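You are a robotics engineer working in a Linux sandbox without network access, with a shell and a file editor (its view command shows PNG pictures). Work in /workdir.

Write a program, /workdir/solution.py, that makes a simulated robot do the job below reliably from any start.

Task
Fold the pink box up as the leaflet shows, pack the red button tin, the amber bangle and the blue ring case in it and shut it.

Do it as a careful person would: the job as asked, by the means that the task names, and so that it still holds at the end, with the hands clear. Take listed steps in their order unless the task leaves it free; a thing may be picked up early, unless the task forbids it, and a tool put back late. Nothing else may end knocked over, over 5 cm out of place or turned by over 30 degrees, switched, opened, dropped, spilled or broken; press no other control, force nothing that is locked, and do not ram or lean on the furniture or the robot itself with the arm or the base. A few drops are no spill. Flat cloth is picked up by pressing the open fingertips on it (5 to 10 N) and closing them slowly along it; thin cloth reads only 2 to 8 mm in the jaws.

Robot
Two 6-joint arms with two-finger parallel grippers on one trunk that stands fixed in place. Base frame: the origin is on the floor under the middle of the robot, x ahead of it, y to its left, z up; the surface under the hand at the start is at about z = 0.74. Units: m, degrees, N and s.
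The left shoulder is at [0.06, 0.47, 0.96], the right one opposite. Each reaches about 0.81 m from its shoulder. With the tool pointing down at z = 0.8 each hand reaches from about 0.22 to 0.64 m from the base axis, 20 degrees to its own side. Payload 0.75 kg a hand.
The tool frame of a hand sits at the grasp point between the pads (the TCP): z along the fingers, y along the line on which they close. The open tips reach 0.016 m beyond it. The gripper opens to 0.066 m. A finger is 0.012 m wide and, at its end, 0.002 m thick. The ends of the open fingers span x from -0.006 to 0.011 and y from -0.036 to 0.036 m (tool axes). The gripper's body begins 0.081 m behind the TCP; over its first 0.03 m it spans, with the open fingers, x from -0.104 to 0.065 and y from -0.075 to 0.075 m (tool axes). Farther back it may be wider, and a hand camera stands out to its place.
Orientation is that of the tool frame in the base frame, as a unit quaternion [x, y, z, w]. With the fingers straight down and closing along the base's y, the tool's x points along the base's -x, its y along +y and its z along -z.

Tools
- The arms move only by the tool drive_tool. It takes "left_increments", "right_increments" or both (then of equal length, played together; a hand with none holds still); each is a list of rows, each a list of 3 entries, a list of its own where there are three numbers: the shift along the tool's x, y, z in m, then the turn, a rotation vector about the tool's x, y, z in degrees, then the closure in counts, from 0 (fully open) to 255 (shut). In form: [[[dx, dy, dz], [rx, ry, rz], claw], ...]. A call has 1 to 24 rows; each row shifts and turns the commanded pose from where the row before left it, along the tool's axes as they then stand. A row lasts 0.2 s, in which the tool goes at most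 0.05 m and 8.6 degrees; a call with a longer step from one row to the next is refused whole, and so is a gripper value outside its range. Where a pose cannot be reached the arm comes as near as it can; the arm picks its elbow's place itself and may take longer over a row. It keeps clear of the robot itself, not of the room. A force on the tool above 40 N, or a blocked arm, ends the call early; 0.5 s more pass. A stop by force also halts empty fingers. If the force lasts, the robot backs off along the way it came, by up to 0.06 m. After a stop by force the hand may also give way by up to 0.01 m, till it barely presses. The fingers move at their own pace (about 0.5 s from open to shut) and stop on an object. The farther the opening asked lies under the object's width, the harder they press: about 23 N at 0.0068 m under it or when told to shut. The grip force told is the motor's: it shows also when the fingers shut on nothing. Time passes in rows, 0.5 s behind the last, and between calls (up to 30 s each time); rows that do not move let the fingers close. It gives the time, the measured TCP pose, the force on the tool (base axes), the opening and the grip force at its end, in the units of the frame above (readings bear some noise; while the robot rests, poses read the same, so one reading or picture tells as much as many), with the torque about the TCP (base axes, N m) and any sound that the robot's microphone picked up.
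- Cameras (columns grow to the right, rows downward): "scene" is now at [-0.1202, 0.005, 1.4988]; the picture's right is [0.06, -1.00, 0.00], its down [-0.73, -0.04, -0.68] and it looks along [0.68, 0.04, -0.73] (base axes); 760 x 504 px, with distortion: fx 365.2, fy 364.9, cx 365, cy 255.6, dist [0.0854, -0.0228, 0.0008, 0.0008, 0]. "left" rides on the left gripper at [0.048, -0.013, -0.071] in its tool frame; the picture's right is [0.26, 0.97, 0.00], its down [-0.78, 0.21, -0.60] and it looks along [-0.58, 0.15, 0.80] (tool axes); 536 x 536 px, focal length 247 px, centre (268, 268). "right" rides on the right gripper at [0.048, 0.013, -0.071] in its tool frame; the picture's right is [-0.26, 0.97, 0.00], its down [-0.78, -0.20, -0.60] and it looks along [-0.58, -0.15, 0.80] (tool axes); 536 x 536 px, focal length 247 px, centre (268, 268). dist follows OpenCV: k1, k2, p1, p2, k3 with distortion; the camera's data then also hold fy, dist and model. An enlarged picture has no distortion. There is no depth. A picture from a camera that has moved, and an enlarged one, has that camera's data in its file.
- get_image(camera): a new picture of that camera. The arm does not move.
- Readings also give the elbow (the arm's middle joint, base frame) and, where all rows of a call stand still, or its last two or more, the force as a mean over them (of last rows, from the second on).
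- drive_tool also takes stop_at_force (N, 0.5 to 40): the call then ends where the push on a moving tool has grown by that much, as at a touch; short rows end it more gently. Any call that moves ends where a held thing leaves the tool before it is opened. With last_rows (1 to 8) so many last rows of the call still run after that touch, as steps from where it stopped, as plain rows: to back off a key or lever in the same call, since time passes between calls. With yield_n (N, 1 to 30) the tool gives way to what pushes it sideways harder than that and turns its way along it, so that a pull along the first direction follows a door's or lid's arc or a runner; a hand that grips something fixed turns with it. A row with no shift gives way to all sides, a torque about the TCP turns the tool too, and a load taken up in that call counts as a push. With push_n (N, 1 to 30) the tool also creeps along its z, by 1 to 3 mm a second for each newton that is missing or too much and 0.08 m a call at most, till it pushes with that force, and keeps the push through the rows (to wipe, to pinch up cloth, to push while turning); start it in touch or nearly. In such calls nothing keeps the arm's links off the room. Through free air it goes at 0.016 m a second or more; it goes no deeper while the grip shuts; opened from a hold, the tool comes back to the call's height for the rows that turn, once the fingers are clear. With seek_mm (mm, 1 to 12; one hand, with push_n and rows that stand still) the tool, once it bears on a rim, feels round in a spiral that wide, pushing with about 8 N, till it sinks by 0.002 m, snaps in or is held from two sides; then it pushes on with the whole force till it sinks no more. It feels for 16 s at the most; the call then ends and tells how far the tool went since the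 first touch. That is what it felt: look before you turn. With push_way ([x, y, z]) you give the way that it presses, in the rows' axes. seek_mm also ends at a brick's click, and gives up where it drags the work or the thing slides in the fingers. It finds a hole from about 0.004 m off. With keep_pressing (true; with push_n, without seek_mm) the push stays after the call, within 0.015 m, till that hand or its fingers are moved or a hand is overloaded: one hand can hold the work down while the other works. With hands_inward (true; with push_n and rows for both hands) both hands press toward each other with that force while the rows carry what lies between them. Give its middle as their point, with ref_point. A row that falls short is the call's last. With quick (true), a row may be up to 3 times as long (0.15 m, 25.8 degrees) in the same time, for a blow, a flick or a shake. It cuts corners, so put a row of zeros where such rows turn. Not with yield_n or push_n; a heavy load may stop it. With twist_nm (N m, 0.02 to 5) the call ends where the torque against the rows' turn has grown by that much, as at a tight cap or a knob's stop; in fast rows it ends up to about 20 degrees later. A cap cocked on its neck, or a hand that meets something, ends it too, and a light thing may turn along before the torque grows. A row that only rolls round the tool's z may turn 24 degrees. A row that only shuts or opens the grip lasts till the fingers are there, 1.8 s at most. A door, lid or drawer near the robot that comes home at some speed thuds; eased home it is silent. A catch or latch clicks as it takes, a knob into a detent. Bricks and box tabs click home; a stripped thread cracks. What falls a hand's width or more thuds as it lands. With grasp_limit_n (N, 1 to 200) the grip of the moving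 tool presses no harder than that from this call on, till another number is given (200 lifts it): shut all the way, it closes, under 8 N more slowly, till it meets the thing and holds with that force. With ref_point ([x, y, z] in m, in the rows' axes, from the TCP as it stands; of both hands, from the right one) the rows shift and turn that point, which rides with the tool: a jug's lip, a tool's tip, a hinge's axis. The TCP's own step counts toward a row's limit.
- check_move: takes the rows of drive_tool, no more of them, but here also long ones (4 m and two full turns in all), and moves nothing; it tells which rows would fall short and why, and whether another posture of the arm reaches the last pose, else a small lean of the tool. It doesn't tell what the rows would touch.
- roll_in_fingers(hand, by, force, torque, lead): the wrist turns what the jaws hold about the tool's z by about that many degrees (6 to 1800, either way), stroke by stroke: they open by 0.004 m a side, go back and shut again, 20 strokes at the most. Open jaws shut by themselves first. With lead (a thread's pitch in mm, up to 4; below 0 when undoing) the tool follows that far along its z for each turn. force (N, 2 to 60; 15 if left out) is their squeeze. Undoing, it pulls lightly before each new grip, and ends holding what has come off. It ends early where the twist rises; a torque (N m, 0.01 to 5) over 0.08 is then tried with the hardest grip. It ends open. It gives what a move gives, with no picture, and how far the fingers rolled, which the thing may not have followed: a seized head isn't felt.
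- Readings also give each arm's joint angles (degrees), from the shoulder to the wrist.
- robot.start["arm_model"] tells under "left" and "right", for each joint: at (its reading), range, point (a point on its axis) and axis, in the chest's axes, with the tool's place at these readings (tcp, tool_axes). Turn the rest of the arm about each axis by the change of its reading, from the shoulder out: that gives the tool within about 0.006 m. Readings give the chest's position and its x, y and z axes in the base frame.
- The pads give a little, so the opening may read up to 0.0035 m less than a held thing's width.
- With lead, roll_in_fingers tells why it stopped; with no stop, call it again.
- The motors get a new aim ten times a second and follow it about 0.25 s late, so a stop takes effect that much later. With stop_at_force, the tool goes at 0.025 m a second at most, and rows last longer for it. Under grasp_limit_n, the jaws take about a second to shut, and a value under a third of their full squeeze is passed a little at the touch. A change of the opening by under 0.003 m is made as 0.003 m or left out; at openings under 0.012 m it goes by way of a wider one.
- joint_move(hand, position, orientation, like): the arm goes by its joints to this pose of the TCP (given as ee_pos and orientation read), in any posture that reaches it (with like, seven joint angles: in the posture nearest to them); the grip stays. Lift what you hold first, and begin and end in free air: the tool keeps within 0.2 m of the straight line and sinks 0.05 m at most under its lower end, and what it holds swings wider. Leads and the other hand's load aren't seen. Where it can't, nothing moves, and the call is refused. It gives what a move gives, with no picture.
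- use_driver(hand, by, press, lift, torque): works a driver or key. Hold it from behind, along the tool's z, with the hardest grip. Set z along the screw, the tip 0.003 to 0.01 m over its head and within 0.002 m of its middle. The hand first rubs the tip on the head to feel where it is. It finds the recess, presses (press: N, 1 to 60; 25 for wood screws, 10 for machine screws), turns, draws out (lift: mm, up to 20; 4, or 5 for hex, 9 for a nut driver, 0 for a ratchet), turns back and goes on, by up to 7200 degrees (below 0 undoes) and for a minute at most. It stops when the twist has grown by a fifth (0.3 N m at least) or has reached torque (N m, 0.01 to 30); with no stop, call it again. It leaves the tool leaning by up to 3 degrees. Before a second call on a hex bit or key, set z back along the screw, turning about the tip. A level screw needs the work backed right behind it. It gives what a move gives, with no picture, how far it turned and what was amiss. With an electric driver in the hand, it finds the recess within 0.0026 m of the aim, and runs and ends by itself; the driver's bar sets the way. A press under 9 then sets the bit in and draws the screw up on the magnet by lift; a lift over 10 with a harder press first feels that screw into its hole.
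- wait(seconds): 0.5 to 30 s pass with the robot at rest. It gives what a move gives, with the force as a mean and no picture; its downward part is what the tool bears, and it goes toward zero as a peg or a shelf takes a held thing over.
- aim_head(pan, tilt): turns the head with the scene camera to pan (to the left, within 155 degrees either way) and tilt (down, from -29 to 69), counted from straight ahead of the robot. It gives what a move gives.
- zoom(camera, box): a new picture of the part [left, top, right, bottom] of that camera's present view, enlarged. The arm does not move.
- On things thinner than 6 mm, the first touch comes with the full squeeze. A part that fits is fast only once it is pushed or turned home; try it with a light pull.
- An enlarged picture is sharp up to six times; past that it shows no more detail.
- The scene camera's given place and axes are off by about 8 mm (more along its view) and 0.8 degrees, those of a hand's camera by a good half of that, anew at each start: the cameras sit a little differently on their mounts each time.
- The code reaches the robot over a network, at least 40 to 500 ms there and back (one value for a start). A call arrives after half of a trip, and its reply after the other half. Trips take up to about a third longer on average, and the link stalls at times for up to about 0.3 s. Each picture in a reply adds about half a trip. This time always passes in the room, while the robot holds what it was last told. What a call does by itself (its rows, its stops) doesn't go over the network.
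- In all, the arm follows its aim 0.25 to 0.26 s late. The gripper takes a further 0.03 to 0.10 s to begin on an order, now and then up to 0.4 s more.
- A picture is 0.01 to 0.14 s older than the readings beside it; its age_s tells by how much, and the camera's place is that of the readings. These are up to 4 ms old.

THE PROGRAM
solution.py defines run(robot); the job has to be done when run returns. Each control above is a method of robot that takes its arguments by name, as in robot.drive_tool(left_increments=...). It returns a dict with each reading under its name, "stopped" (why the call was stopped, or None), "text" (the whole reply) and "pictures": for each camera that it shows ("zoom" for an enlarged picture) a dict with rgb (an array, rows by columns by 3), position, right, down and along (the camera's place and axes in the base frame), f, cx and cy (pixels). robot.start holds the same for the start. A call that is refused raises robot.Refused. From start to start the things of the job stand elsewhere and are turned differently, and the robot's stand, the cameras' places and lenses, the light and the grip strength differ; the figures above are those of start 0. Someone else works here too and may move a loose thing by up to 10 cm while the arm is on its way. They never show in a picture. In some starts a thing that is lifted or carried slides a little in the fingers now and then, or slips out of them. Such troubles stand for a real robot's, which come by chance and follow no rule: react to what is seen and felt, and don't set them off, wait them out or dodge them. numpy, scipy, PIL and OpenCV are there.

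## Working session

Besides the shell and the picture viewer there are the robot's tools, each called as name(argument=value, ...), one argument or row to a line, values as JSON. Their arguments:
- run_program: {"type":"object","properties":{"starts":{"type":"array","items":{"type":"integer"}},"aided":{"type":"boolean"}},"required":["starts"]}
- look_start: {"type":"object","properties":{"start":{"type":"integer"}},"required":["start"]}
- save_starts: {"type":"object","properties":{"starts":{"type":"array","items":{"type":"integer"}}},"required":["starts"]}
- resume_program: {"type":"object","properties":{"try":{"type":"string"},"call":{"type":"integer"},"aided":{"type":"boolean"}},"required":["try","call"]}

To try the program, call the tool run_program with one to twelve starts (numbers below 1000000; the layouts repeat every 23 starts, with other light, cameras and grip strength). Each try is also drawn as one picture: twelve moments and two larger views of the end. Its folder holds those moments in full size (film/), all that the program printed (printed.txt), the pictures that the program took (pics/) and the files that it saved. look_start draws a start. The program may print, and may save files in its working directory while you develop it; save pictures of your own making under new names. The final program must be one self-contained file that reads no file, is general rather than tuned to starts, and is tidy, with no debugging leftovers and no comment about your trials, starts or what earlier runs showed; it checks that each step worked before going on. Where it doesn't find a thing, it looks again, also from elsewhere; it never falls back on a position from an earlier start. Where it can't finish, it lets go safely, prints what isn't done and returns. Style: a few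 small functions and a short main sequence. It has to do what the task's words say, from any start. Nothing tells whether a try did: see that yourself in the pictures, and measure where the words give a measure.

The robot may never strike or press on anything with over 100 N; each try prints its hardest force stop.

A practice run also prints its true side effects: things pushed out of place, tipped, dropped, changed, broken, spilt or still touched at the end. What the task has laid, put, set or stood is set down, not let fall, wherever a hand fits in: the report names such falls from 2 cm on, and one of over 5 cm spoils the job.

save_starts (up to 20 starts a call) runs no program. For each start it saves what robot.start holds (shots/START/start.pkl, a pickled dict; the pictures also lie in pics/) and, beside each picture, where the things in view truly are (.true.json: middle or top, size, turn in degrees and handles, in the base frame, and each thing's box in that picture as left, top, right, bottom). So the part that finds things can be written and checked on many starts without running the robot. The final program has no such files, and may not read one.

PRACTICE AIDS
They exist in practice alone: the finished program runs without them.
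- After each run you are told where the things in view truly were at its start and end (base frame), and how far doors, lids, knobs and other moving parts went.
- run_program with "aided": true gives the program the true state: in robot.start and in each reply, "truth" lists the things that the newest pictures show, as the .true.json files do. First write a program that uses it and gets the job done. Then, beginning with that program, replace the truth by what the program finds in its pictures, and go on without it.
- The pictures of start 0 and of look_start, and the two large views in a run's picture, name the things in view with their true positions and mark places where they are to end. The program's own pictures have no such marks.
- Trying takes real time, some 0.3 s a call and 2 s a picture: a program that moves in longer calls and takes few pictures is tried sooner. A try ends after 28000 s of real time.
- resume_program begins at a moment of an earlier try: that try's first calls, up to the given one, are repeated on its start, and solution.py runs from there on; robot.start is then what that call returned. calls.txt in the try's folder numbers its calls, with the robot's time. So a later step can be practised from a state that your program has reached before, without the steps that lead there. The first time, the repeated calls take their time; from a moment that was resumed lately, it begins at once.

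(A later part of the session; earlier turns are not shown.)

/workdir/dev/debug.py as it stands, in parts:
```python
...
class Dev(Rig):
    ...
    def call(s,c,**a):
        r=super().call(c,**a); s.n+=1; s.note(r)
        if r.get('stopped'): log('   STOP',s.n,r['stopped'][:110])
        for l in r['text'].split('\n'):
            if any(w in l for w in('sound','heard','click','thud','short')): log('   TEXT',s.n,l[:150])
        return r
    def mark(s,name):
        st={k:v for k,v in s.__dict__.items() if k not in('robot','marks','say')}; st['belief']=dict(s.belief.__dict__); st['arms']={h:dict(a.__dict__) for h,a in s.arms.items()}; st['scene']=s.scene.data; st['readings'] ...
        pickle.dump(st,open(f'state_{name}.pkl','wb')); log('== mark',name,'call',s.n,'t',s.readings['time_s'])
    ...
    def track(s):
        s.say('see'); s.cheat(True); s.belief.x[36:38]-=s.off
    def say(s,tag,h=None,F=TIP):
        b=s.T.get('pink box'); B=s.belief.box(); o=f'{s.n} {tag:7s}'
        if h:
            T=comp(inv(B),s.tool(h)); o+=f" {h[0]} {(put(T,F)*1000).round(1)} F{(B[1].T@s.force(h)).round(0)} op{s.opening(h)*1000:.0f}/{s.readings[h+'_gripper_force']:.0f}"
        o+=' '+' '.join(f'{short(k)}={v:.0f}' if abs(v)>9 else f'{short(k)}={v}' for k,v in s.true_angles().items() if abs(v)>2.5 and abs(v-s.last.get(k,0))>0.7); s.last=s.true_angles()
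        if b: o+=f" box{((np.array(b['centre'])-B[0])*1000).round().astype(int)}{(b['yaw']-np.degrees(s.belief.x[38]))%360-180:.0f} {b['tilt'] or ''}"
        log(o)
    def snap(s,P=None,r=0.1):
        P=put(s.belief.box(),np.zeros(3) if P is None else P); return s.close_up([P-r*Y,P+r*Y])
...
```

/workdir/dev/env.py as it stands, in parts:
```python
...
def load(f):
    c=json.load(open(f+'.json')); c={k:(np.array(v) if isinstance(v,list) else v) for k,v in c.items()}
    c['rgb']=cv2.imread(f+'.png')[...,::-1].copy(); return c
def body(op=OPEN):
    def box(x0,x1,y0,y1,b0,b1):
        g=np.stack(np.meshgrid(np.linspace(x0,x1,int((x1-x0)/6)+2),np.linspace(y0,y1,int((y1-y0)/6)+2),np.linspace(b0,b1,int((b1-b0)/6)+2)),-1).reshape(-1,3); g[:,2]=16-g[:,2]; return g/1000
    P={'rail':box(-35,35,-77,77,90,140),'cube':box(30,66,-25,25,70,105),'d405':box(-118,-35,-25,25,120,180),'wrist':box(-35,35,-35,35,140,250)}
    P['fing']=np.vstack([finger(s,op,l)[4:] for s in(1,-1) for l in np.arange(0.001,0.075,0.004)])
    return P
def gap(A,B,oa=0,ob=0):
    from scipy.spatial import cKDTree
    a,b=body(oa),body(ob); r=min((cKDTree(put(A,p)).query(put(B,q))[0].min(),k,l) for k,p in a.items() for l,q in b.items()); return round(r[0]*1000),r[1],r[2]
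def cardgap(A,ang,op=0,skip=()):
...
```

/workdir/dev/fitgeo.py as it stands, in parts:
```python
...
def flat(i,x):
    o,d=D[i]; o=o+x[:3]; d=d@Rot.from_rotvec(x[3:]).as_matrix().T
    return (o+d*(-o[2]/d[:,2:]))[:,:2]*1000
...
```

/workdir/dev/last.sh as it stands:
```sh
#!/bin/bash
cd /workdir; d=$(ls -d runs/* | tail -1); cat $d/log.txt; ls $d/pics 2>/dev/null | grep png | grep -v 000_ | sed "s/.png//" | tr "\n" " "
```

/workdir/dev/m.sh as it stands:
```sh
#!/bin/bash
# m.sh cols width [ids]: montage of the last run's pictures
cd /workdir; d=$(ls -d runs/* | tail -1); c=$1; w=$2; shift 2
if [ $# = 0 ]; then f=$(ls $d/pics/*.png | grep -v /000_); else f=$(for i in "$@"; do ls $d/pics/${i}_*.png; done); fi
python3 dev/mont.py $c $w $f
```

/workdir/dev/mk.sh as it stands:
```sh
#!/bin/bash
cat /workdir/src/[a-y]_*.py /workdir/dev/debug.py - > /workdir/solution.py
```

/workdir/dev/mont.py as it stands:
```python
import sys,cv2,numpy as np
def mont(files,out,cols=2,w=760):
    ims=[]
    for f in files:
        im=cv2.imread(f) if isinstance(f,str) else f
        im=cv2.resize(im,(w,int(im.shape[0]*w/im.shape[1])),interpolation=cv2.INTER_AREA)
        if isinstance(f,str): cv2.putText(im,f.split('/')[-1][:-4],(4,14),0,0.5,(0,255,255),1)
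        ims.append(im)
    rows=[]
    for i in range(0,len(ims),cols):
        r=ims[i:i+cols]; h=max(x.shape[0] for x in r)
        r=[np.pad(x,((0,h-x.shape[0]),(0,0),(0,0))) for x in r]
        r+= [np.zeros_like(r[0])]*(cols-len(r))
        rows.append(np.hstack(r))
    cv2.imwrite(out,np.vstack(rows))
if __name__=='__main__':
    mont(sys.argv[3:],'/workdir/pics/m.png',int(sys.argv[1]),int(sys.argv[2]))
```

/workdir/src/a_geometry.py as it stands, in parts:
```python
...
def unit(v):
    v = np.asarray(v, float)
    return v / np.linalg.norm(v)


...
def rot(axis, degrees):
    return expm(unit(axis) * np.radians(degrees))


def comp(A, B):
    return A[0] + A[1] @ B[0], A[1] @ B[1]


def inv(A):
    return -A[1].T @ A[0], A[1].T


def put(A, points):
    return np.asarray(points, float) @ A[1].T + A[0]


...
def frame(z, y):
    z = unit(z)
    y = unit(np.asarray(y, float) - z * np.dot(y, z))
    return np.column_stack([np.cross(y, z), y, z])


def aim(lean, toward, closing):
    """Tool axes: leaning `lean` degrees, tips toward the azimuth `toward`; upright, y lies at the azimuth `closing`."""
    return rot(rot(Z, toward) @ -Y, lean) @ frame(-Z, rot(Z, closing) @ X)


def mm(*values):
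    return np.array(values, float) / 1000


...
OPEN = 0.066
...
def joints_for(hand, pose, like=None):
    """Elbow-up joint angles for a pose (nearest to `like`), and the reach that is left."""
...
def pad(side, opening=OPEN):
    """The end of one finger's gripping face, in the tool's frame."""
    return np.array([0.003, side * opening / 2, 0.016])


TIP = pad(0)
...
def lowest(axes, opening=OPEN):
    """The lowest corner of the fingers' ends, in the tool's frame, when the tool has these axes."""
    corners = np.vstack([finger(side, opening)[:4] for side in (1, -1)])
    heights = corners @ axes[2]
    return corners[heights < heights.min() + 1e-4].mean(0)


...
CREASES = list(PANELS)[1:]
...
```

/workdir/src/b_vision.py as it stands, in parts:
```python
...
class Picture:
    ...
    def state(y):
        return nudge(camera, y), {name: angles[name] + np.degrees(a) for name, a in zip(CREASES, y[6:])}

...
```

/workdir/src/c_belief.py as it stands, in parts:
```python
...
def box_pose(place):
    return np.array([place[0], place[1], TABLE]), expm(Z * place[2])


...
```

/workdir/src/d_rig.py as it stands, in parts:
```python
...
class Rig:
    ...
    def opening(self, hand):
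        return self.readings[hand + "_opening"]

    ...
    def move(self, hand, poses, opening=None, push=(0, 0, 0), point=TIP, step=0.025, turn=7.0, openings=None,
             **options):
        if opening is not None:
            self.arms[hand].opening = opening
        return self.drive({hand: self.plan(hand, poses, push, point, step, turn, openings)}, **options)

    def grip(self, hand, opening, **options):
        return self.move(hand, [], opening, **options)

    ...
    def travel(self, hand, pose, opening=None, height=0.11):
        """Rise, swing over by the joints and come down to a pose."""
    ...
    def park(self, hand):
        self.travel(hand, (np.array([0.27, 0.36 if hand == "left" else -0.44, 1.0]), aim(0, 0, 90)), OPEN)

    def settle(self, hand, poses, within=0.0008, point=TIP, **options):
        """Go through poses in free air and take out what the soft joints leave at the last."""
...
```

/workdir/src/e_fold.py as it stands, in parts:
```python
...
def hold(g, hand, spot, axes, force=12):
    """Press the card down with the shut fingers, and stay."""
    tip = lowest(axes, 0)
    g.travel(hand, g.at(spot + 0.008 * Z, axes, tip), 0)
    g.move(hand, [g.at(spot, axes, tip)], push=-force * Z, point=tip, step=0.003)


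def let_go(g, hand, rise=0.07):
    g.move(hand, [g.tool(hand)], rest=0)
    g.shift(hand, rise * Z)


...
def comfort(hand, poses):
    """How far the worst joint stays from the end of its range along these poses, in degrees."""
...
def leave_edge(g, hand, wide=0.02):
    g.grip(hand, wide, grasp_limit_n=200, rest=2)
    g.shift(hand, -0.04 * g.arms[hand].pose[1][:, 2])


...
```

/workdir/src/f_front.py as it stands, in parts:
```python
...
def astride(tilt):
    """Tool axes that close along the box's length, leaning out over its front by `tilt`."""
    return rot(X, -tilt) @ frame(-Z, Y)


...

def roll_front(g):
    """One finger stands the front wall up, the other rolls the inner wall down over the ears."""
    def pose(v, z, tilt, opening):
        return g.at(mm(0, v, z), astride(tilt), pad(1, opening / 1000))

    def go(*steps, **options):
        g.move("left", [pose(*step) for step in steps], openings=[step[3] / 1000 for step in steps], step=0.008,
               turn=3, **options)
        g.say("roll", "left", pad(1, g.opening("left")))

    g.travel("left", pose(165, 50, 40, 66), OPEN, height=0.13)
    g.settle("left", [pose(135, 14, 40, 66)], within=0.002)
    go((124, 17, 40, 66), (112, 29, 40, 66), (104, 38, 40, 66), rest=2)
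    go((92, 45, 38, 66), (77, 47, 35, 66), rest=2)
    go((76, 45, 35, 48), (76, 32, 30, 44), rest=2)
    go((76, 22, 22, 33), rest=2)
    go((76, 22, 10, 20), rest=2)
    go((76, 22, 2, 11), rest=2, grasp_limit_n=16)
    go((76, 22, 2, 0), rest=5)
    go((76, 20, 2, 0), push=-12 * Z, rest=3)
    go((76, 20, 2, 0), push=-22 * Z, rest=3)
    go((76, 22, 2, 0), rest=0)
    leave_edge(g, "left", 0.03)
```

```bash
cd /workdir; cat > /tmp/t.py <<'E'
exec(open('/workdir/dev/env.py').read())
B=box_pose([0.32,-0.125,0])
def at(p,R,of=TIP): return comp(B,(p-R@of,R))
ang={'far':90,'near':90,'front':90,'top':60,'inner':120,**{k:88 for k in CREASES if 'ear' in k and k!='near'}}
res=[]
for ly in(1,-1):
 L=at(mm(-50,76,30),rot(X,-3)@frame(-Z,ly*Y),pad(ly,0.01)); print(ly,joints_for('left',L)[1],comfort('left',[L]))
 for lean in(40,48):
  for tw in(90,105,120):
   for cl in(0,90,180,270):
      R=aim(lean,tw,tw+cl); T=at(mm(52,80,55),R,lowest(R,0))
      res.append((gap(L,T,0.01,0),ly,lean,tw,cl,round(joints_for('right',T)[1],3),round(comfort('right',[T])),cardgap(comp(inv(B),T),ang,skip=('front','top','inner','far front ear'))))
for r in sorted(res,key=lambda r:-r[0][0])[:14]: print(r)
E
python3 /tmp/t.py
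```

```text
1 0.05001839049164414 17.086585815820484
-1 0.052290110776962995 17.62568319809037
((30, 'cube', 'fing'), -1, 48, 120, 180, np.float64(0.123), 24, {'far:rail': 7})
((28, 'cube', 'cube'), -1, 48, 120, 0, np.float64(0.117), 25, {'far:rail': 7})
((25, 'rail', 'rail'), -1, 48, 120, 270, np.float64(0.12), 25, {})
((23, 'rail', 'd405'), -1, 40, 120, 180, np.float64(0.12), 15, {})
((23, 'rail', 'rail'), -1, 48, 120, 90, np.float64(0.12), 26, {'far:cube': 6})
((19, 'cube', 'cube'), -1, 40, 120, 0, np.float64(0.114), 27, {})
((18, 'rail', 'rail'), -1, 40, 120, 270, np.float64(0.117), 27, {})
((16, 'rail', 'rail'), -1, 40, 120, 90, np.float64(0.117), 28, {})
((16, 'cube', 'cube'), -1, 48, 105, 0, np.float64(0.157), 31, {'far:rail': 7})
((13, 'rail', 'd405'), -1, 48, 105, 180, np.float64(0.163), 24, {'far:rail': 7})
((7, 'cube', 'cube'), -1, 40, 105, 0, np.float64(0.149), 32, {})
((7, 'rail', 'rail'), -1, 48, 105, 270, np.float64(0.16), 31, {'far:d405': 7, 'fBE:d405': 7})
((6, 'cube', 'cube'), -1, 48, 90, 0, np.float64(0.193), 35, {'far:rail': 7})
((6, 'rail', 'rail'), -1, 48, 105, 90, np.float64(0.159), 31, {'far:cube': 6})
```

```bash
cd /workdir; cp runs/040_start5/state_end.pkl dev/state.pkl; cat >> src/f_front.py <<'E'


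def seat_front(g):
    """With the hand askew, the lower finger stands the front wall up and the higher one presses its top flat."""
    across = unit([-62, 10, -20])
    down = rot(X, -12) @ -Z
    axes, corner = frame(down - across * (down @ across), across), pad(1) + 0.005 * X

    def pose(v, z):
        return g.at(mm(-31, v, z), axes, corner)

    g.travel("left", pose(135, 60), OPEN, height=0.13)
    g.settle("left", [pose(125, 38)], within=0.002)
    g.settle("left", [pose(100, 42), pose(76, 46)], step=0.008)
    g.say("stood", "left", pad(-1))
    for force in (8, 16, 26):
        g.move("left", [pose(76, 36)], push=-force * Z, point=pad(-1), step=0.003, rest=3)
        g.say("pressed", "left", pad(-1))
    g.call("wait", seconds=4)
    g.say("pressed", "left", pad(-1))
    g.snap(mm(0, 60, 20), 0.08)
    g.move("left", [pose(78, 50), pose(110, 55)], step=0.008)
E
dev/mk.sh <<'E'
def main(g):
    hold(g,'right',mm(0,-46,2),aim(35,90,90),15); g.say('hold','right'); g.mark('held')
    seat_front(g); g.track(); let_go(g,'right'); g.park('left'); g.snap(mm(0,40,20),0.1); g.track()
E
```

```text
(no output)
```

resume_program(
  try="040_start5",
  call=376,
  aided=true,
)

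```text
start 5: the program ran to its end; ended at 979 s after 20 calls; force stops 0; side effects: none; picture: runs/041_start5/film.png
truly, at the start (base frame, m): pink box middle [0.416, -0.016, 0.741], turned 178.0 degrees; red button tin middle [0.443, 0.259, 0.749], turned -97.0 degrees; pink box inside top [0.416, -0.017, 0.742], turned 178.0 degrees; amber bangle middle [0.56, 0.279, 0.749], turned -93.0 degrees; blue ring case middle [0.59, 0.191, 0.752], turned 130.0 degrees; pink box right side middle [0.303, -0.012, 0.741], turned to -0.0 degrees (shut 90.0, open 0.0); pink box right back ear middle [0.3, -0.114, 0.741], turned to 0.0 degrees (shut 90.0, open 0.0); pink box inner wall middle [0.421, 0.144, 0.741], turned to -0.0 degrees (shut 90.0, open 0.0); small folded orange t-shirt middle [0.44, 0.485, 0.771], turned -89.0 degrees; pink box wall top middle [0.42, 0.115, 0.741], turned to -0.0 degrees (shut 90.0, open 0.0); pink box right front ear middle [0.307, 0.09, 0.741], turned to -0.0 degrees (shut 90.0, open 0.0); pink box back wall middle [0.412, -0.118, 0.741], turned to -0.0 degrees (shut 90.0, open 0.0); pink box right lid wing middle [0.307, -0.215, 0.741], turned to 0.0 degrees (shut 90.0, open 0.0); small folded blue t-shirt middle [0.443, 0.489, 0.75], turned -91.0 degrees; pink box front wall middle [0.419, 0.086, 0.741], turned to -0.0 degrees (shut 90.0, open 0.0); pink box lid middle [0.409, -0.215, 0.741], turned to 0.0 degrees (shut 90.0, open 0.0)
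truly, at the end (base frame, m): pink box middle [0.32, -0.116, 0.741], turned -177.0 degrees; red button tin middle [0.443, 0.259, 0.749], turned -97.0 degrees; pink box inside top [0.32, -0.117, 0.743], turned -177.0 degrees; amber bangle middle [0.56, 0.279, 0.749], turned -93.0 degrees; blue ring case middle [0.59, 0.191, 0.752], turned 130.0 degrees; pink box left back ear middle [0.385, -0.188, 0.771], turned to 83.9 degrees (shut 90.0, open 0.0); pink box right back ear middle [0.26, -0.194, 0.772], turned to 84.4 degrees (shut 90.0, open 0.0); pink box back wall middle [0.324, -0.217, 0.741], turned to 0.0 degrees (shut 90.0, open 0.0); pink box left side middle [0.41, -0.112, 0.767], turned to 81.8 degrees (shut 90.0, open 0.0); pink box right side middle [0.229, -0.12, 0.767], turned to 80.1 degrees (shut 90.0, open 0.0); pink box inner wall middle [0.316, -0.03, 0.799], turned to 75.8 degrees (shut 90.0, open 0.0); pink box left front ear middle [0.377, -0.037, 0.771], turned to 84.7 degrees (shut 90.0, open 0.0); pink box right front ear middle [0.254, -0.043, 0.772], turned to 85.4 degrees (shut 90.0, open 0.0); pink box front wall middle [0.316, -0.024, 0.762], turned to 51.9 degrees (shut 90.0, open 0.0); pink box lid middle [0.328, -0.315, 0.741], turned to -0.0 degrees (shut 90.0, open 0.0); pink box wall top middle [0.315, -0.007, 0.786], turned to 27.3 degrees (shut 90.0, open 0.0)
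truly, parts that move: pink box right side turns from 90 (shut) to 0 (open) degrees: -0 at the start, -0 to 87.9 on the way, 80.1 at the end; pink box right back ear turns from 90 (shut) to 0 (open) degrees: 0 at the start, 0 to 84.4 on the way, 84.4 at the end; pink box inner wall turns from 90 (shut) to 0 (open) degrees: -0 at the start, -0 to 127.2 on the way, 75.8 at the end; pink box wall top turns from 90 (shut) to 0 (open) degrees: -0 at the start, -0.9 to 57.6 on the way, 27.3 at the end; pink box right front ear turns from 90 (shut) to 0 (open) degrees: -0 at the start, -0 to 93.5 on the way, 85.4 at the end; pink box back wall turns from 90 (shut) to 0 (open) degrees: -0 at the start, -0 to 1.5 on the way, 0 at the end; pink box right lid wing turns from 90 (shut) to 0 (open) degrees: 0 at the start, 0 to 1.2 on the way, 1.2 at the end; pink box front wall turns from 90 (shut) to 0 (open) degrees: -0 at the start, -0 to 90.9 on the way, 51.9 at the end
```

```bash
cd /workdir; dev/last.sh; dev/m.sh 2 600
```

```text
378 hold    r [  0.5 -49.7   1.4] F[-2. -2. 15.] op0/26  box[-4  1  1]0 
== mark held call 378 t 938.1
386 stood   l [33.6 72.5 64.3] F[ 1.  3. -3.] op66/0 near=82 inner=80 top=26 nFE=93 front=91 fFE=93 far=83 box[-4  1  1]0 
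387 pressed l [31.3 72.4 57.9] F[-2.  7. 17.] op66/0 inner=74 top=29 fFE=94 box[-4  1  1]0 
388 pressed l [31.6 72.6 57.9] F[ 1.  2. 22.] op66/0 top=30 fFE=94 box[-4  1  1]0 
389 pressed l [31.7 74.4 57.8] F[ 2. -0. 34.] op66/0 inner=70 top=37 nFE=91 front=89 fFE=91 box[-4  1  1]0 
390 pressed l [31.7 74.9 57.6] F[ 4.  1. 34.] op66/0 top=40 nFE=90 front=88 fFE=90 box[-4  1  1]0 
392 see     near=80 inner=76 top=27 nFE=85 front=52 fFE=85 far=82 box[-3  1  1]1 
396 see      box[-4  1  1]0 
== mark end call 396 t 978.0
437_zoom 453_zoom 458_zoom 
```

```bash
cd /workdir; cp runs/041_start5/state_held.pkl dev/state.pkl; python3 - <<'E'
s=open('/workdir/src/f_front.py').read()
i=s.index('def seat_front')
s=s[:i]+'''def seat_front(g):
    """With the hand askew, the lower finger stands the front wall up and the higher one presses its top flat."""
    def pose(v, z, ahead=8):
        across, down = unit([-62, ahead, -20]), rot(X, -12) @ -Z
        return g.at(mm(-31, v, z), frame(down - across * (down @ across), across), pad(1) + 0.005 * X)

    g.travel("left", pose(135, 60), OPEN, height=0.13)
    g.settle("left", [pose(125, 38)], within=0.002)
    g.settle("left", [pose(100, 42), pose(77, 46)], step=0.008)
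    g.say("stood", "left", pad(-1))
    for force, ahead, z in ((14, 8, 38), (16, 11, 37), (18, 14, 35), (20, 17, 34), (22, 20, 33)):
        g.move("left", [pose(77, z, ahead)], push=-force * Z, point=pad(-1), step=0.003, rest=3)
        g.say("pressed", "left", pad(-1))
    g.call("wait", seconds=4)
    g.say("pressed", "left", pad(-1))
    g.snap(mm(0, 60, 20), 0.08)
    g.move("left", [pose(78, 50, 14), pose(110, 55)], step=0.008)
'''
open('/workdir/src/f_front.py','w').write(s)
E
dev/mk.sh <<'E'
def main(g):
    seat_front(g); g.track(); g.snap(mm(0,40,20),0.1); g.track()
E
```

```text
(no output)
```

resume_program(
  try="041_start5",
  call=378,
  aided=true,
)

```text
start 5: the program ran to its end; ended at 971 s after 17 calls; force stops 1, the hardest at 40 N; side effects: flat box is still touched; picture: runs/042_start5/film.png
truly, at the start (base frame, m): pink box middle [0.416, -0.016, 0.741], turned 178.0 degrees; red button tin middle [0.443, 0.259, 0.749], turned -97.0 degrees; pink box inside top [0.416, -0.017, 0.742], turned 178.0 degrees; amber bangle middle [0.56, 0.279, 0.749], turned -93.0 degrees; blue ring case middle [0.59, 0.191, 0.752], turned 130.0 degrees; pink box right side middle [0.303, -0.012, 0.741], turned to -0.0 degrees (shut 90.0, open 0.0); pink box right back ear middle [0.3, -0.114, 0.741], turned to 0.0 degrees (shut 90.0, open 0.0); pink box inner wall middle [0.421, 0.144, 0.741], turned to -0.0 degrees (shut 90.0, open 0.0); small folded orange t-shirt middle [0.44, 0.485, 0.771], turned -89.0 degrees; pink box wall top middle [0.42, 0.115, 0.741], turned to -0.0 degrees (shut 90.0, open 0.0); pink box right front ear middle [0.307, 0.09, 0.741], turned to -0.0 degrees (shut 90.0, open 0.0); pink box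 back wall middle [0.412, -0.118, 0.741], turned to -0.0 degrees (shut 90.0, open 0.0); pink box right lid wing middle [0.307, -0.215, 0.741], turned to 0.0 degrees (shut 90.0, open 0.0); small folded blue t-shirt middle [0.443, 0.489, 0.75], turned -91.0 degrees; pink box front wall middle [0.419, 0.086, 0.741], turned to -0.0 degrees (shut 90.0, open 0.0); pink box lid middle [0.409, -0.215, 0.741], turned to 0.0 degrees (shut 90.0, open 0.0)
truly, at the end (base frame, m): pink box middle [0.32, -0.116, 0.741], turned -178.0 degrees; red button tin middle [0.443, 0.259, 0.749], turned -97.0 degrees; pink box inside top [0.32, -0.118, 0.742], turned -178.0 degrees; amber bangle middle [0.56, 0.279, 0.749], turned -93.0 degrees; blue ring case middle [0.59, 0.191, 0.752], turned 130.0 degrees; pink box inner wall middle [0.317, -0.031, 0.8], turned to 72.2 degrees (shut 90.0, open 0.0); pink box wall top middle [0.316, -0.008, 0.786], turned to 29.7 degrees (shut 90.0, open 0.0); pink box back wall middle [0.324, -0.218, 0.741], turned to 0.0 degrees (shut 90.0, open 0.0); pink box left back ear middle [0.385, -0.19, 0.771], turned to 83.9 degrees (shut 90.0, open 0.0); pink box right back ear middle [0.26, -0.194, 0.772], turned to 84.4 degrees (shut 90.0, open 0.0); pink box front wall middle [0.317, -0.025, 0.762], turned to 52.2 degrees (shut 90.0, open 0.0); pink box right front ear middle [0.256, -0.043, 0.772], turned to 85.4 degrees (shut 90.0, open 0.0); pink box left front ear middle [0.379, -0.039, 0.771], turned to 84.7 degrees (shut 90.0, open 0.0); pink box left side middle [0.41, -0.113, 0.767], turned to 81.8 degrees (shut 90.0, open 0.0); pink box right side middle [0.229, -0.12, 0.767], turned to 80.1 degrees (shut 90.0, open 0.0); pink box lid middle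 [0.327, -0.316, 0.741], turned to -0.0 degrees (shut 90.0, open 0.0)
truly, parts that move: pink box right side turns from 90 (shut) to 0 (open) degrees: -0 at the start, -0 to 84.1 on the way, 80.1 at the end; pink box right back ear turns from 90 (shut) to 0 (open) degrees: 0 at the start, 0 to 84.4 on the way, 84.4 at the end; pink box inner wall turns from 90 (shut) to 0 (open) degrees: -0 at the start, -0 to 85.4 on the way, 72.2 at the end; pink box wall top turns from 90 (shut) to 0 (open) degrees: -0 at the start, -0 to 38.5 on the way, 29.7 at the end; pink box right front ear turns from 90 (shut) to 0 (open) degrees: -0 at the start, -0 to 96.1 on the way, 85.4 at the end; pink box back wall turns from 90 (shut) to 0 (open) degrees: -0 at the start, -0 to 0.1 on the way, 0 at the end; pink box right lid wing turns from 90 (shut) to 0 (open) degrees: 0 at the start, 0 to 0 on the way, 0 at the end; pink box front wall turns from 90 (shut) to 0 (open) degrees: -0 at the start, -0 to 91.1 on the way, 52.2 at the end
```

```bash
cd /workdir; dev/last.sh; dev/m.sh 2 600
```

```text
386 stood   l [32.9 74.5 64.1] F[ 0.  0. -2.] op66/0 near=82 inner=80 nFE=93 front=91 fFE=93 far=83 box[-4  2  1]0 
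387 pressed l [31.7 77.7 57.5] F[-1.  3. 20.] op66/0 nFE=89 front=88 fFE=89 box[-4  2  1]0 
388 pressed l [31.6 74.2 57.4] F[ 0.  3. 22.] op66/0 inner=74 nFE=94 front=91 fFE=94 box[-4  1  1]0 
389 pressed l [31.7 73.1 56.9] F[-3. 10. 25.] op66/0 inner=57 nFE=95 fFE=95 box[-4  1  1]0 
390 pressed l [31.8 72.4 56.5] F[-6. 13. 28.] op66/0 inner=46 nFE=96 fFE=96 box[-4  1  1]0 
   STOP 391 stopped in row 3 (left hand): the force on the tool passed its limit at 40 N (the readings are from after the 
391 pressed l [32.  71.6 57. ] F[-2.  3.  7.] op66/0 inner=55 box[-3  1  1]0 
392 pressed l [32.4 71.9 57.5] F[-1.  1.  4.] op66/0 inner=67 nFE=94 fFE=94 box[-3  1  1]0 
394 see     near=80 inner=72 top=30 nFE=85 front=52 fFE=85 far=82 box[-3  1  1]0 
395 see      box[-4  1  1]0 
== mark end call 395 t 970.8
455_zoom 457_zoom 
```

View /workdir/pics/m.png

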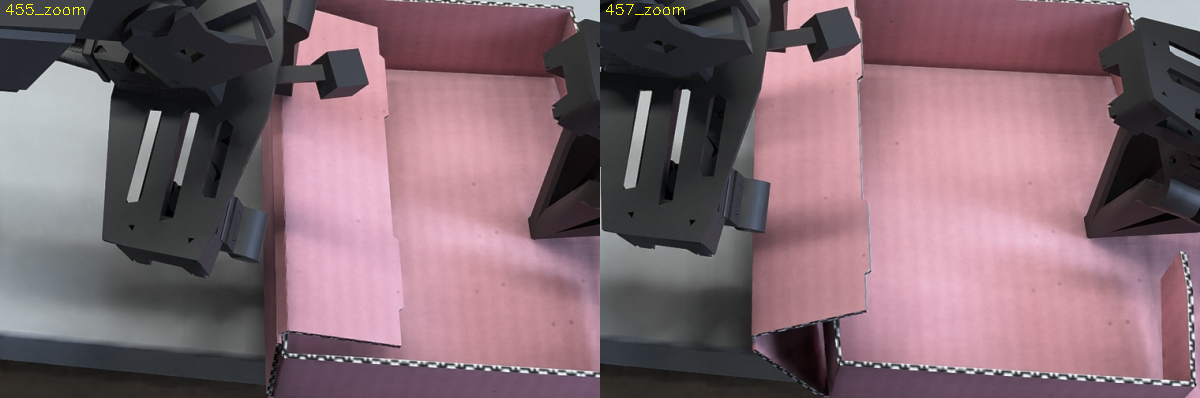

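```bash
cd /workdir; python3 - <<'E'
s=open('/workdir/dev/env.py').read()
s=s.replace("'cube':box(30,66,-25,25,70,105)","'cube':box(30,66,-20,20,68,100)")
open('/workdir/dev/env.py','w').write(s)
E
cat > /tmp/t.py <<'E'
exec(open('/workdir/dev/env.py').read())
from scipy.spatial import cKDTree
ang={'far':90,'near':90,'front':90,'top':60,'inner':120,**{k:88 for k in CREASES if 'ear' in k and k!='near'}}
bl=np.vstack(list(body(0.01).values())); br=np.vstack(list(body(0).values()))[::4]
res=[]
B=box_pose([0.335,-0.13,0])
def at(p,R,of=TIP): return comp(B,(p-R@of,R))
for ly in(1,-1):
 for roll in(0,8,16):
  L=at(mm(-58,76,24),rot(Y,-roll)@rot(X,-2)@frame(-Z,ly*Y),pad(ly,0.01)); P=put(L,bl); t=cKDTree(P)
  plate=np.maximum(P[:,0]-0.175,P[:,2]-0.838).min()
  print(ly,roll,round(joints_for('left',L)[1],3),round(comfort('left',[L])),'plate',round(plate*1000))
  for lean,tw,cls in [(l,180,(0,180)) for l in(0,8,16)]+[(l,tw,(tw,tw+180)) for l in(40,46) for tw in(90,110,130)]:
   for cl in cls:
      R=aim(lean,tw,cl); T=at(mm(58,72 if lean<30 else 82,55),R,lowest(R,0))
      res.append((round(t.query(put(T,br))[0].min()*1000),ly,roll,lean,tw,cl,round(joints_for('right',T)[1]*1000),round(comfort('right',[T]))))
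for r in sorted([r for r in res if r[6]>12 and r[7]>3])[::-1][:16]: print(r)
E
python3 /tmp/t.py
```

```text
1 0 0.039 14 plate 39
1 8 0.051 16 plate 26
1 16 0.06 18 plate 14
-1 0 0.042 14 plate 45
-1 8 0.053 17 plate 27
-1 16 0.062 18 plate 7
(70, -1, 16, 46, 130, 310, 80, 19)
(64, -1, 16, 40, 130, 310, 82, 18)
(63, -1, 16, 46, 130, 130, 74, 18)
(61, -1, 8, 46, 130, 310, 80, 19)
(57, -1, 16, 40, 130, 130, 76, 20)
(55, -1, 8, 46, 130, 130, 74, 18)
(55, -1, 8, 40, 130, 310, 82, 18)
(55, -1, 0, 46, 130, 310, 80, 19)
(49, -1, 8, 40, 130, 130, 76, 20)
(49, -1, 0, 40, 130, 310, 82, 18)
(46, -1, 0, 46, 130, 130, 74, 18)
(44, -1, 16, 46, 110, 290, 134, 19)
(41, -1, 16, 16, 180, 180, 34, 15)
(41, -1, 16, 16, 180, 0, 39, 16)
(40, -1, 16, 46, 110, 110, 128, 27)
(40, -1, 0, 40, 130, 130, 76, 20)
```

```bash
cd /workdir; cp runs/040_start5/state_raised.pkl dev/state.pkl; python3 - <<'E'
s=open('/workdir/src/f_front.py').read()
s=s[:s.index('def roll_front')].replace("frame(-Z, Y)","frame(-Z, -Y)")+'''def roll_front(g):
    """One finger stands the front wall up, the other rolls the inner wall down over the ears."""
    def pose(v, z, tilt, opening):
        return g.at(mm(-50, v, z), astride(tilt), pad(-1, opening / 1000))

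    def go(*steps, **options):
        g.move("left", [pose(*step) for step in steps], openings=[step[3] / 1000 for step in steps], step=0.008,
               turn=3, **options)
        g.say("roll", "left", pad(-1, g.opening("left")))

    g.travel("left", pose(165, 50, 40, 66), OPEN, height=0.13)
    g.settle("left", [pose(135, 14, 40, 66)], within=0.002)
    go((124, 17, 40, 66), (112, 29, 40, 66), (104, 38, 40, 66), (92, 45, 38, 66), (77, 47, 35, 66), rest=2)
    go((77, 45, 35, 52), (77, 32, 30, 48), rest=2)
    go((77, 24, 22, 38), push=-6 * Z, rest=2, grasp_limit_n=20)
    go((77, 22, 12, 26), push=-6 * Z, rest=2)
    go((77, 22, 2, 16), push=-4 * Z, rest=2)
    go((77, 22, 2, 9), rest=4)
    g.mark("squeezed")
    let_go(g, "right")
    axes = aim(46, 130, 310)
    tip = lowest(axes, 0)
    g.travel("right", g.at(mm(52, 80, 66), axes, tip), 0, height=0.09)
    for force in (6, 14, 22):
        g.move("right", [g.at(mm(52, 80, 51), axes, tip)], push=-force * Z, point=tip, step=0.003, rest=3)
        g.say("top", "right", tip)
    g.grip("left", 0, rest=5)
    g.say("shut", "left", pad(-1, g.opening("left")))
    g.snap(mm(0, 60, 20), 0.1)
    let_go(g, "right", 0.03)
    leave_edge(g, "left", 0.03)
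'''
open('/workdir/src/f_front.py','w').write(s)
E
dev/mk.sh <<'E'
def main(g):
    roll_front(g); g.track(); g.park('right'); g.park('left'); g.snap(mm(0,40,20),0.1); g.track()
E
```

```text
(no output)
```

resume_program(
  try="040_start5",
  call=356,
  aided=true,
)

```text
start 5: the program ran to its end; ended at 967 s after 32 calls; force stops 0; side effects: none; picture: runs/043_start5/film.png
truly, at the start (base frame, m): pink box middle [0.416, -0.016, 0.741], turned 178.0 degrees; red button tin middle [0.443, 0.259, 0.749], turned -97.0 degrees; pink box inside top [0.416, -0.017, 0.742], turned 178.0 degrees; amber bangle middle [0.56, 0.279, 0.749], turned -93.0 degrees; blue ring case middle [0.59, 0.191, 0.752], turned 130.0 degrees; pink box right side middle [0.303, -0.012, 0.741], turned to -0.0 degrees (shut 90.0, open 0.0); pink box right back ear middle [0.3, -0.114, 0.741], turned to 0.0 degrees (shut 90.0, open 0.0); pink box inner wall middle [0.421, 0.144, 0.741], turned to -0.0 degrees (shut 90.0, open 0.0); small folded orange t-shirt middle [0.44, 0.485, 0.771], turned -89.0 degrees; pink box wall top middle [0.42, 0.115, 0.741], turned to -0.0 degrees (shut 90.0, open 0.0); pink box right front ear middle [0.307, 0.09, 0.741], turned to -0.0 degrees (shut 90.0, open 0.0); pink box back wall middle [0.412, -0.118, 0.741], turned to -0.0 degrees (shut 90.0, open 0.0); pink box right lid wing middle [0.307, -0.215, 0.741], turned to 0.0 degrees (shut 90.0, open 0.0); small folded blue t-shirt middle [0.443, 0.489, 0.75], turned -91.0 degrees; pink box front wall middle [0.419, 0.086, 0.741], turned to -0.0 degrees (shut 90.0, open 0.0); pink box lid middle [0.409, -0.215, 0.741], turned to 0.0 degrees (shut 90.0, open 0.0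)
truly, at the end (base frame, m): pink box middle [0.323, -0.117, 0.741], turned -179.0 degrees; red button tin middle [0.443, 0.259, 0.749], turned -97.0 degrees; pink box inside top [0.323, -0.119, 0.743], turned -179.0 degrees; amber bangle middle [0.56, 0.279, 0.749], turned -93.0 degrees; blue ring case middle [0.59, 0.191, 0.752], turned 130.0 degrees; pink box lid flap middle [0.327, -0.41, 0.742], turned to 1.1 degrees (shut 90.0, open 0.0); pink box right lid wing middle [0.223, -0.322, 0.742], turned to 1.2 degrees (shut 90.0, open 0.0); pink box lid middle [0.326, -0.317, 0.741], turned to 0.1 degrees (shut 90.0, open 0.0); small folded orange t-shirt middle [0.44, 0.485, 0.771], turned -89.0 degrees; pink box left lid wing middle [0.428, -0.319, 0.741], turned to 0.2 degrees (shut 90.0, open 0.0); small folded blue t-shirt middle [0.443, 0.489, 0.75], turned -91.0 degrees; pink box right back ear middle [0.261, -0.194, 0.772], turned to 84.4 degrees (shut 90.0, open 0.0); pink box back wall middle [0.324, -0.219, 0.741], turned to -0.1 degrees (shut 90.0, open 0.0); pink box left back ear middle [0.386, -0.192, 0.771], turned to 83.9 degrees (shut 90.0, open 0.0); pink box right side middle [0.232, -0.119, 0.767], turned to 79.4 degrees (shut 90.0, open 0.0); pink box inner wall middle [0.321, 0.015, 0.775], turned to 84.3 degrees (shut 90.0, open 0.0)
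truly, parts that move: pink box right side turns from 90 (shut) to 0 (open) degrees: -0 at the start, -0 to 79.4 on the way, 79.4 at the end; pink box right back ear turns from 90 (shut) to 0 (open) degrees: 0 at the start, 0 to 84.4 on the way, 84.4 at the end; pink box inner wall turns from 90 (shut) to 0 (open) degrees: -0 at the start, -0 to 92.6 on the way, 84.3 at the end; pink box wall top turns from 90 (shut) to 0 (open) degrees: -0 at the start, -0.9 to 1.4 on the way, -0.3 at the end; pink box right front ear turns from 90 (shut) to 0 (open) degrees: -0 at the start, -0 to 83.8 on the way, 83.8 at the end; pink box back wall turns from 90 (shut) to 0 (open) degrees: -0 at the start, -0.8 to 1.5 on the way, -0.1 at the end; pink box right lid wing turns from 90 (shut) to 0 (open) degrees: 0 at the start, 0 to 1.2 on the way, 1.2 at the end; pink box front wall turns from 90 (shut) to 0 (open) degrees: -0 at the start, -0 to 48.4 on the way, 8.1 at the end
```

```bash
cd /workdir; dev/last.sh; dev/m.sh 2 600
```

```text
   TEXT 358 left hand out of reach, approached as far as the arm can: row 13 (row 13: joint 6 at its end (1 is at the shoulder); short by 0.03 m and 1.0 degrees)
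   TEXT 359 left hand out of reach, approached as far as the arm can: row 2 (row 2: joint 6 at its end (1 is at the shoulder); short by 0.012 m and 1.0 degrees)
363 roll    l [-47.3  78.7  91.3] F[-1.  2.  1.] op66/0 inner=84 box[-4  1  1]0 
364 roll    l [-48.2  79.7  75.6] F[-1.  1.  1.] op48/0  box[-4  1  1]0 
365 roll    l [-49.9  88.3  58.8] F[-0.  3.  1.] op38/0  box[-4  1  1]0 
366 roll    l [-49.1  87.9  56.3] F[-0.  1.  2.] op26/0  box[-4  1  1]0 
367 roll    l [-48.8  84.1  60.4] F[0. 1. 1.] op15/0  box[-4  1  1]0 
368 roll    l [-48.5  82.1  63.3] F[ 3. -6. -2.] op10/0  box[-4  1  1]0 
== mark squeezed call 368 t 919.8
373 top     r [52.2 76.8 49.7] F[-2. -1.  6.] op0/25 front=20 fFE=83 far=90 box[-2  2  1]0 
374 top     r [50.6 77.1 47.9] F[-2.  0. 17.] op0/26 far=92 box[-2  2  1]0 
375 top     r [50.9 77.4 47.6] F[-2.  1. 30.] op0/26  box[-2  2  2]0 
376 shut    l [-48.1  76.3  67.6] F[-0. -1. -1.] op0/22  box[-2  2  2]0 
381 see     front=8.1 fFE=81 far=82 box[-2  2  1]0 
388 see      box[-4  1  1]0 
== mark end call 388 t 966.2
438_zoom 450_zoom 
```

View /workdir/pics/m.png

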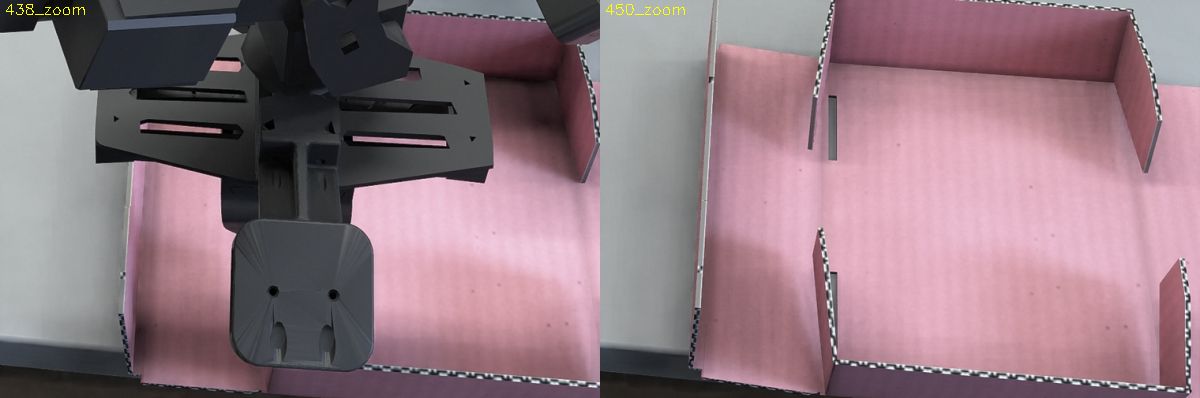

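```bash
cd /workdir; cat > /tmp/t.py <<'E'
exec(open('/workdir/dev/env.py').read())
st=pickle.load(open('dev/state.pkl','rb')); print(st['arms']['left']['q'], st['readings']['left_joint angles'])
B=box_pose([0.32,-0.12,0])
def at(p,R,of=TIP): return comp(B,(p-R@of,R))
for ly in(1,-1):
  for v,z,t in((165,130,40),(135,14,40),(77,47,35),(77,22,12),(77,22,2)):
    q,r=joints_for('left',at(mm(-50,v,z),rot(X,-t)@frame(-Z,ly*Y),pad(ly))); print(ly,v,z,t,q.round(),round(r,3))
E
python3 /tmp/t.py; sed -n 357,360p runs/043_start5/calls.txt | cut -c1-200
```

```text
[59.6078 47.9113 53.9832  0.5207 85.6913 64.3856] [59.6, 48.0, 0.0, 52.8, 0.5, 86.1, 64.2]
1 165 130 40 [ 56.  15. 111.  50.  28.  16.] 0.216
1 135 14 40 [ 58.  34. 108.  82.  20. -17.] 0.203
1 77 47 35 [63. 37. 90. 37. 26. 33.] 0.138
1 77 22 12 [67. 51. 63.  6. 55. 64.] 0.062
1 77 22 2 [68. 60. 45.  1. 73. 68.] 0.026
-1 165 130 40 [  56.   15.  112.   50.   28. -164.] 0.219
-1 135 14 40 [ 59.  33. 109.  84.  20. 162.] 0.206
-1 77 47 35 [  64.   37.   91.   37.   25. -147.] 0.14
-1 77 22 12 [  68.   50.   64.    6.   54. -115.] 0.064
-1 77 22 2 [  69.   59.   47.    1.   72. -111.] 0.029
357 895.0 s drive_tool
358 898.5 s drive_tool
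359 899.7 s drive_tool
360 901.0 s drive_tool
```

```bash
cd /workdir; cat > /tmp/t.py <<'E'
exec(open('/workdir/dev/env.py').read())
bl=np.vstack(list(body(OPEN).values()))
for bx,by,yaw in((0.33,-0.12,0),(0.33,-0.135,0),(0.34,-0.12,10),(0.34,-0.135,10)):
 B=box_pose([bx,by,np.radians(yaw)])
 def at(p,R,of=TIP): return comp(B,(p-R@of,R))
 for roll in(0,6):
  o=[]
  for v,z,t in((165,130,36),(135,14,36),(104,38,36),(77,47,35),(77,22,2)):
    L=at(mm(-45,v,z),rot(Y,-roll)@rot(X,-t)@frame(-Z,-Y),pad(-1,OPEN if t>5 else .01)); q,r=joints_for('left',L); P=put(L,bl)
    o.append(f"{q[3]:.0f},{q[4]:.0f},{q[5]:.0f} pl{np.maximum(P[:,0]-0.175,P[:,2]-0.838).min()*1000:.0f}")
  print(bx,by,yaw,roll,o,round(r,3))
E
python3 /tmp/t.py
```

```text
0.33 -0.12 0 0 ['39,32,-154 pl79', '62,21,-178 pl18', '48,23,-160 pl42', '37,27,-148 pl52', '1,67,-114 pl43'] 0.049
0.33 -0.12 0 6 ['34,25,-151 pl75', '67,14,176 pl5', '44,16,-159 pl29', '30,20,-143 pl39', '-5,62,-109 pl30'] 0.058
0.33 -0.135 0 0 ['38,32,-151 pl79', '58,21,-172 pl18', '44,24,-156 pl42', '34,28,-144 pl52', '1,70,-113 pl43'] 0.035
0.33 -0.135 0 6 ['32,25,-148 pl75', '60,14,-176 pl5', '39,17,-153 pl29', '26,22,-139 pl39', '-5,66,-109 pl30'] 0.044
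0.34 -0.12 10 0 ['28,24,-132 pl61', '59,12,-163 pl18', '36,16,-139 pl42', '25,21,-126 pl50', '0,68,-103 pl43'] 0.041
0.34 -0.12 10 6 ['14,19,-120 pl58', '47,5,-153 pl5', '17,11,-122 pl29', '9,18,-112 pl39', '-6,66,-98 pl30'] 0.046
0.34 -0.135 10 0 ['26,24,-129 pl61', '51,12,-154 pl18', '32,18,-133 pl42', '22,23,-122 pl50', '0,72,-102 pl43'] 0.027
0.34 -0.135 10 6 ['12,20,-117 pl58', '32,7,-137 pl5', '13,13,-117 pl29', '7,20,-110 pl39', '-6,70,-98 pl30'] 0.032
```

```bash
cd /workdir; python3 - <<'E'
s=open('/workdir/src/f_front.py').read()
s=s.replace("pose(165, 50, 40, 66)","pose(160, 50, 26, 66)").replace("pose(135, 14, 40, 66)","pose(138, 10, 26, 66)").replace("go((124, 17, 40, 66), (112, 29, 40, 66), (104, 38, 40, 66), (92, 45, 38, 66), (77, 47, 35, 66), rest=2)","go((126, 13, 26, 66), (115, 28, 28, 66), (104, 38, 30, 66), (92, 46, 32, 66), (77, 49, 34, 66), rest=2)").replace("go((77, 45, 35, 52)","go((77, 48, 34, 52)")
open('/workdir/src/f_front.py','w').write(s)
E
dev/mk.sh <<'E'
def main(g):
    roll_front(g); g.track(); g.park('right'); g.park('left'); g.snap(mm(0,40,20),0.1); g.track()
E
```

```text
(no output)
```

resume_program(
  try="040_start5",
  call=356,
  aided=true,
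)

```text
start 5: the program ran to its end; ended at 973 s after 30 calls; force stops 0; side effects: none; picture: runs/044_start5/film.png
truly, at the start (base frame, m): pink box middle [0.416, -0.016, 0.741], turned 178.0 degrees; red button tin middle [0.443, 0.259, 0.749], turned -97.0 degrees; pink box inside top [0.416, -0.017, 0.742], turned 178.0 degrees; amber bangle middle [0.56, 0.279, 0.749], turned -93.0 degrees; blue ring case middle [0.59, 0.191, 0.752], turned 130.0 degrees; pink box right side middle [0.303, -0.012, 0.741], turned to -0.0 degrees (shut 90.0, open 0.0); pink box right back ear middle [0.3, -0.114, 0.741], turned to 0.0 degrees (shut 90.0, open 0.0); pink box inner wall middle [0.421, 0.144, 0.741], turned to -0.0 degrees (shut 90.0, open 0.0); small folded orange t-shirt middle [0.44, 0.485, 0.771], turned -89.0 degrees; pink box wall top middle [0.42, 0.115, 0.741], turned to -0.0 degrees (shut 90.0, open 0.0); pink box right front ear middle [0.307, 0.09, 0.741], turned to -0.0 degrees (shut 90.0, open 0.0); pink box back wall middle [0.412, -0.118, 0.741], turned to -0.0 degrees (shut 90.0, open 0.0); pink box right lid wing middle [0.307, -0.215, 0.741], turned to 0.0 degrees (shut 90.0, open 0.0); small folded blue t-shirt middle [0.443, 0.489, 0.75], turned -91.0 degrees; pink box front wall middle [0.419, 0.086, 0.741], turned to -0.0 degrees (shut 90.0, open 0.0); pink box lid middle [0.409, -0.215, 0.741], turned to 0.0 degrees (shut 90.0, open 0.0)
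truly, at the end (base frame, m): pink box middle [0.322, -0.124, 0.741], turned -178.0 degrees; red button tin middle [0.443, 0.259, 0.749], turned -97.0 degrees; pink box inside top [0.322, -0.126, 0.743], turned -178.0 degrees; amber bangle middle [0.56, 0.279, 0.749], turned -93.0 degrees; blue ring case middle [0.59, 0.191, 0.752], turned 130.0 degrees; pink box lid flap middle [0.332, -0.417, 0.742], turned to 1.0 degrees (shut 90.0, open 0.0); pink box right lid wing middle [0.227, -0.331, 0.742], turned to 1.2 degrees (shut 90.0, open 0.0); pink box lid middle [0.329, -0.324, 0.741], turned to -0.0 degrees (shut 90.0, open 0.0); small folded orange t-shirt middle [0.44, 0.485, 0.771], turned -89.0 degrees; pink box right back ear middle [0.258, -0.202, 0.774], turned to 84.4 degrees (shut 90.0, open 0.0); pink box left lid wing middle [0.431, -0.324, 0.741], turned to 0.2 degrees (shut 90.0, open 0.0); small folded blue t-shirt middle [0.443, 0.489, 0.75], turned -91.0 degrees; pink box back wall middle [0.325, -0.226, 0.741], turned to 0.0 degrees (shut 90.0, open 0.0); pink box left back ear middle [0.39, -0.198, 0.774], turned to 83.9 degrees (shut 90.0, open 0.0); pink box right side middle [0.228, -0.128, 0.767], turned to 73.4 degrees (shut 90.0, open 0.0); pink box left side middle [0.415, -0.121, 0.767], turned to 74.1 degrees (shut 90.0, open 0.0)
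truly, parts that move: pink box right side turns from 90 (shut) to 0 (open) degrees: -0 at the start, -0 to 85.8 on the way, 73.4 at the end; pink box right back ear turns from 90 (shut) to 0 (open) degrees: 0 at the start, 0 to 84.4 on the way, 84.4 at the end; pink box inner wall turns from 90 (shut) to 0 (open) degrees: -0 at the start, -0 to 87.2 on the way, 86.9 at the end; pink box wall top turns from 90 (shut) to 0 (open) degrees: -0 at the start, -4.1 to 0.9 on the way, 0.9 at the end; pink box right front ear turns from 90 (shut) to 0 (open) degrees: -0 at the start, -0 to 146.1 on the way, 86.8 at the end; pink box back wall turns from 90 (shut) to 0 (open) degrees: -0 at the start, -0 to -0 on the way, 0 at the end; pink box right lid wing turns from 90 (shut) to 0 (open) degrees: 0 at the start, 0 to 1.2 on the way, 1.2 at the end; pink box front wall turns from 90 (shut) to 0 (open) degrees: -0 at the start, -0 to 106.2 on the way, 61.5 at the end
```

```bash
cd /workdir; dev/last.sh; dev/m.sh 2 600
```

```text
363 roll    l [-45.3  76.8  51.6] F[-1.  5.  0.] op66/1 near=77 inner=75 nFE=97 front=90 fFE=90 far=81 box[-4  1  1]0 
364 roll    l [-44.9  65.8  50.8] F[-2.  4. 12.] op47/0 near=75 nFE=133 front=102 fFE=133 far=75 box[-4  1  1]0 
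365 roll    l [-45.3  67.7  43.3] F[-4.  6. 18.] op40/9 nFE=132 fFE=132 box[-4  1  1]0 
366 roll    l [-45.1  66.2  49.3] F[-3.  5. 25.] op34/18 near=77 inner=82 top=-4.1 nFE=136 fFE=136 far=77 box[-4  1  1]0 
367 roll    l [-45.5  65.5  54. ] F[-2.  3. 23.] op29/18 near=78 nFE=139 fFE=139 far=78 box[-4  1  1]0 
368 roll    l [-44.4  64.8  56.2] F[-1. -0. 15.] op12/9 inner=80 nFE=141 fFE=141 box[-4  1  1]0 
== mark squeezed call 368 t 928.0
373 top     r [53.5 76.2 51.3] F[-0. -2.  8.] op0/25 nFE=142 fFE=142 box[-4  1  1]0 
374 top     r [53.7 76.  51. ] F[-3. -2. 22.] op0/25  box[-4  1  1]0 
375 top     r [53.9 75.7 50.7] F[-3. -1. 34.] op0/26  box[-4  1  1]0 
376 shut    l [-43.5  58.7  56.9] F[-1. -0. 11.] op0/26 near=76 inner=75 nFE=146 front=106 fFE=146 far=76 box[-4  1  1]0 
381 see     near=73 inner=87 nFE=94 front=78 fFE=92 far=74 box[-4  1  1]0 
386 see     nFE=87 front=62 fFE=87 box[-3 -5  1]1 
== mark end call 386 t 972.4
439_zoom 448_zoom 
```

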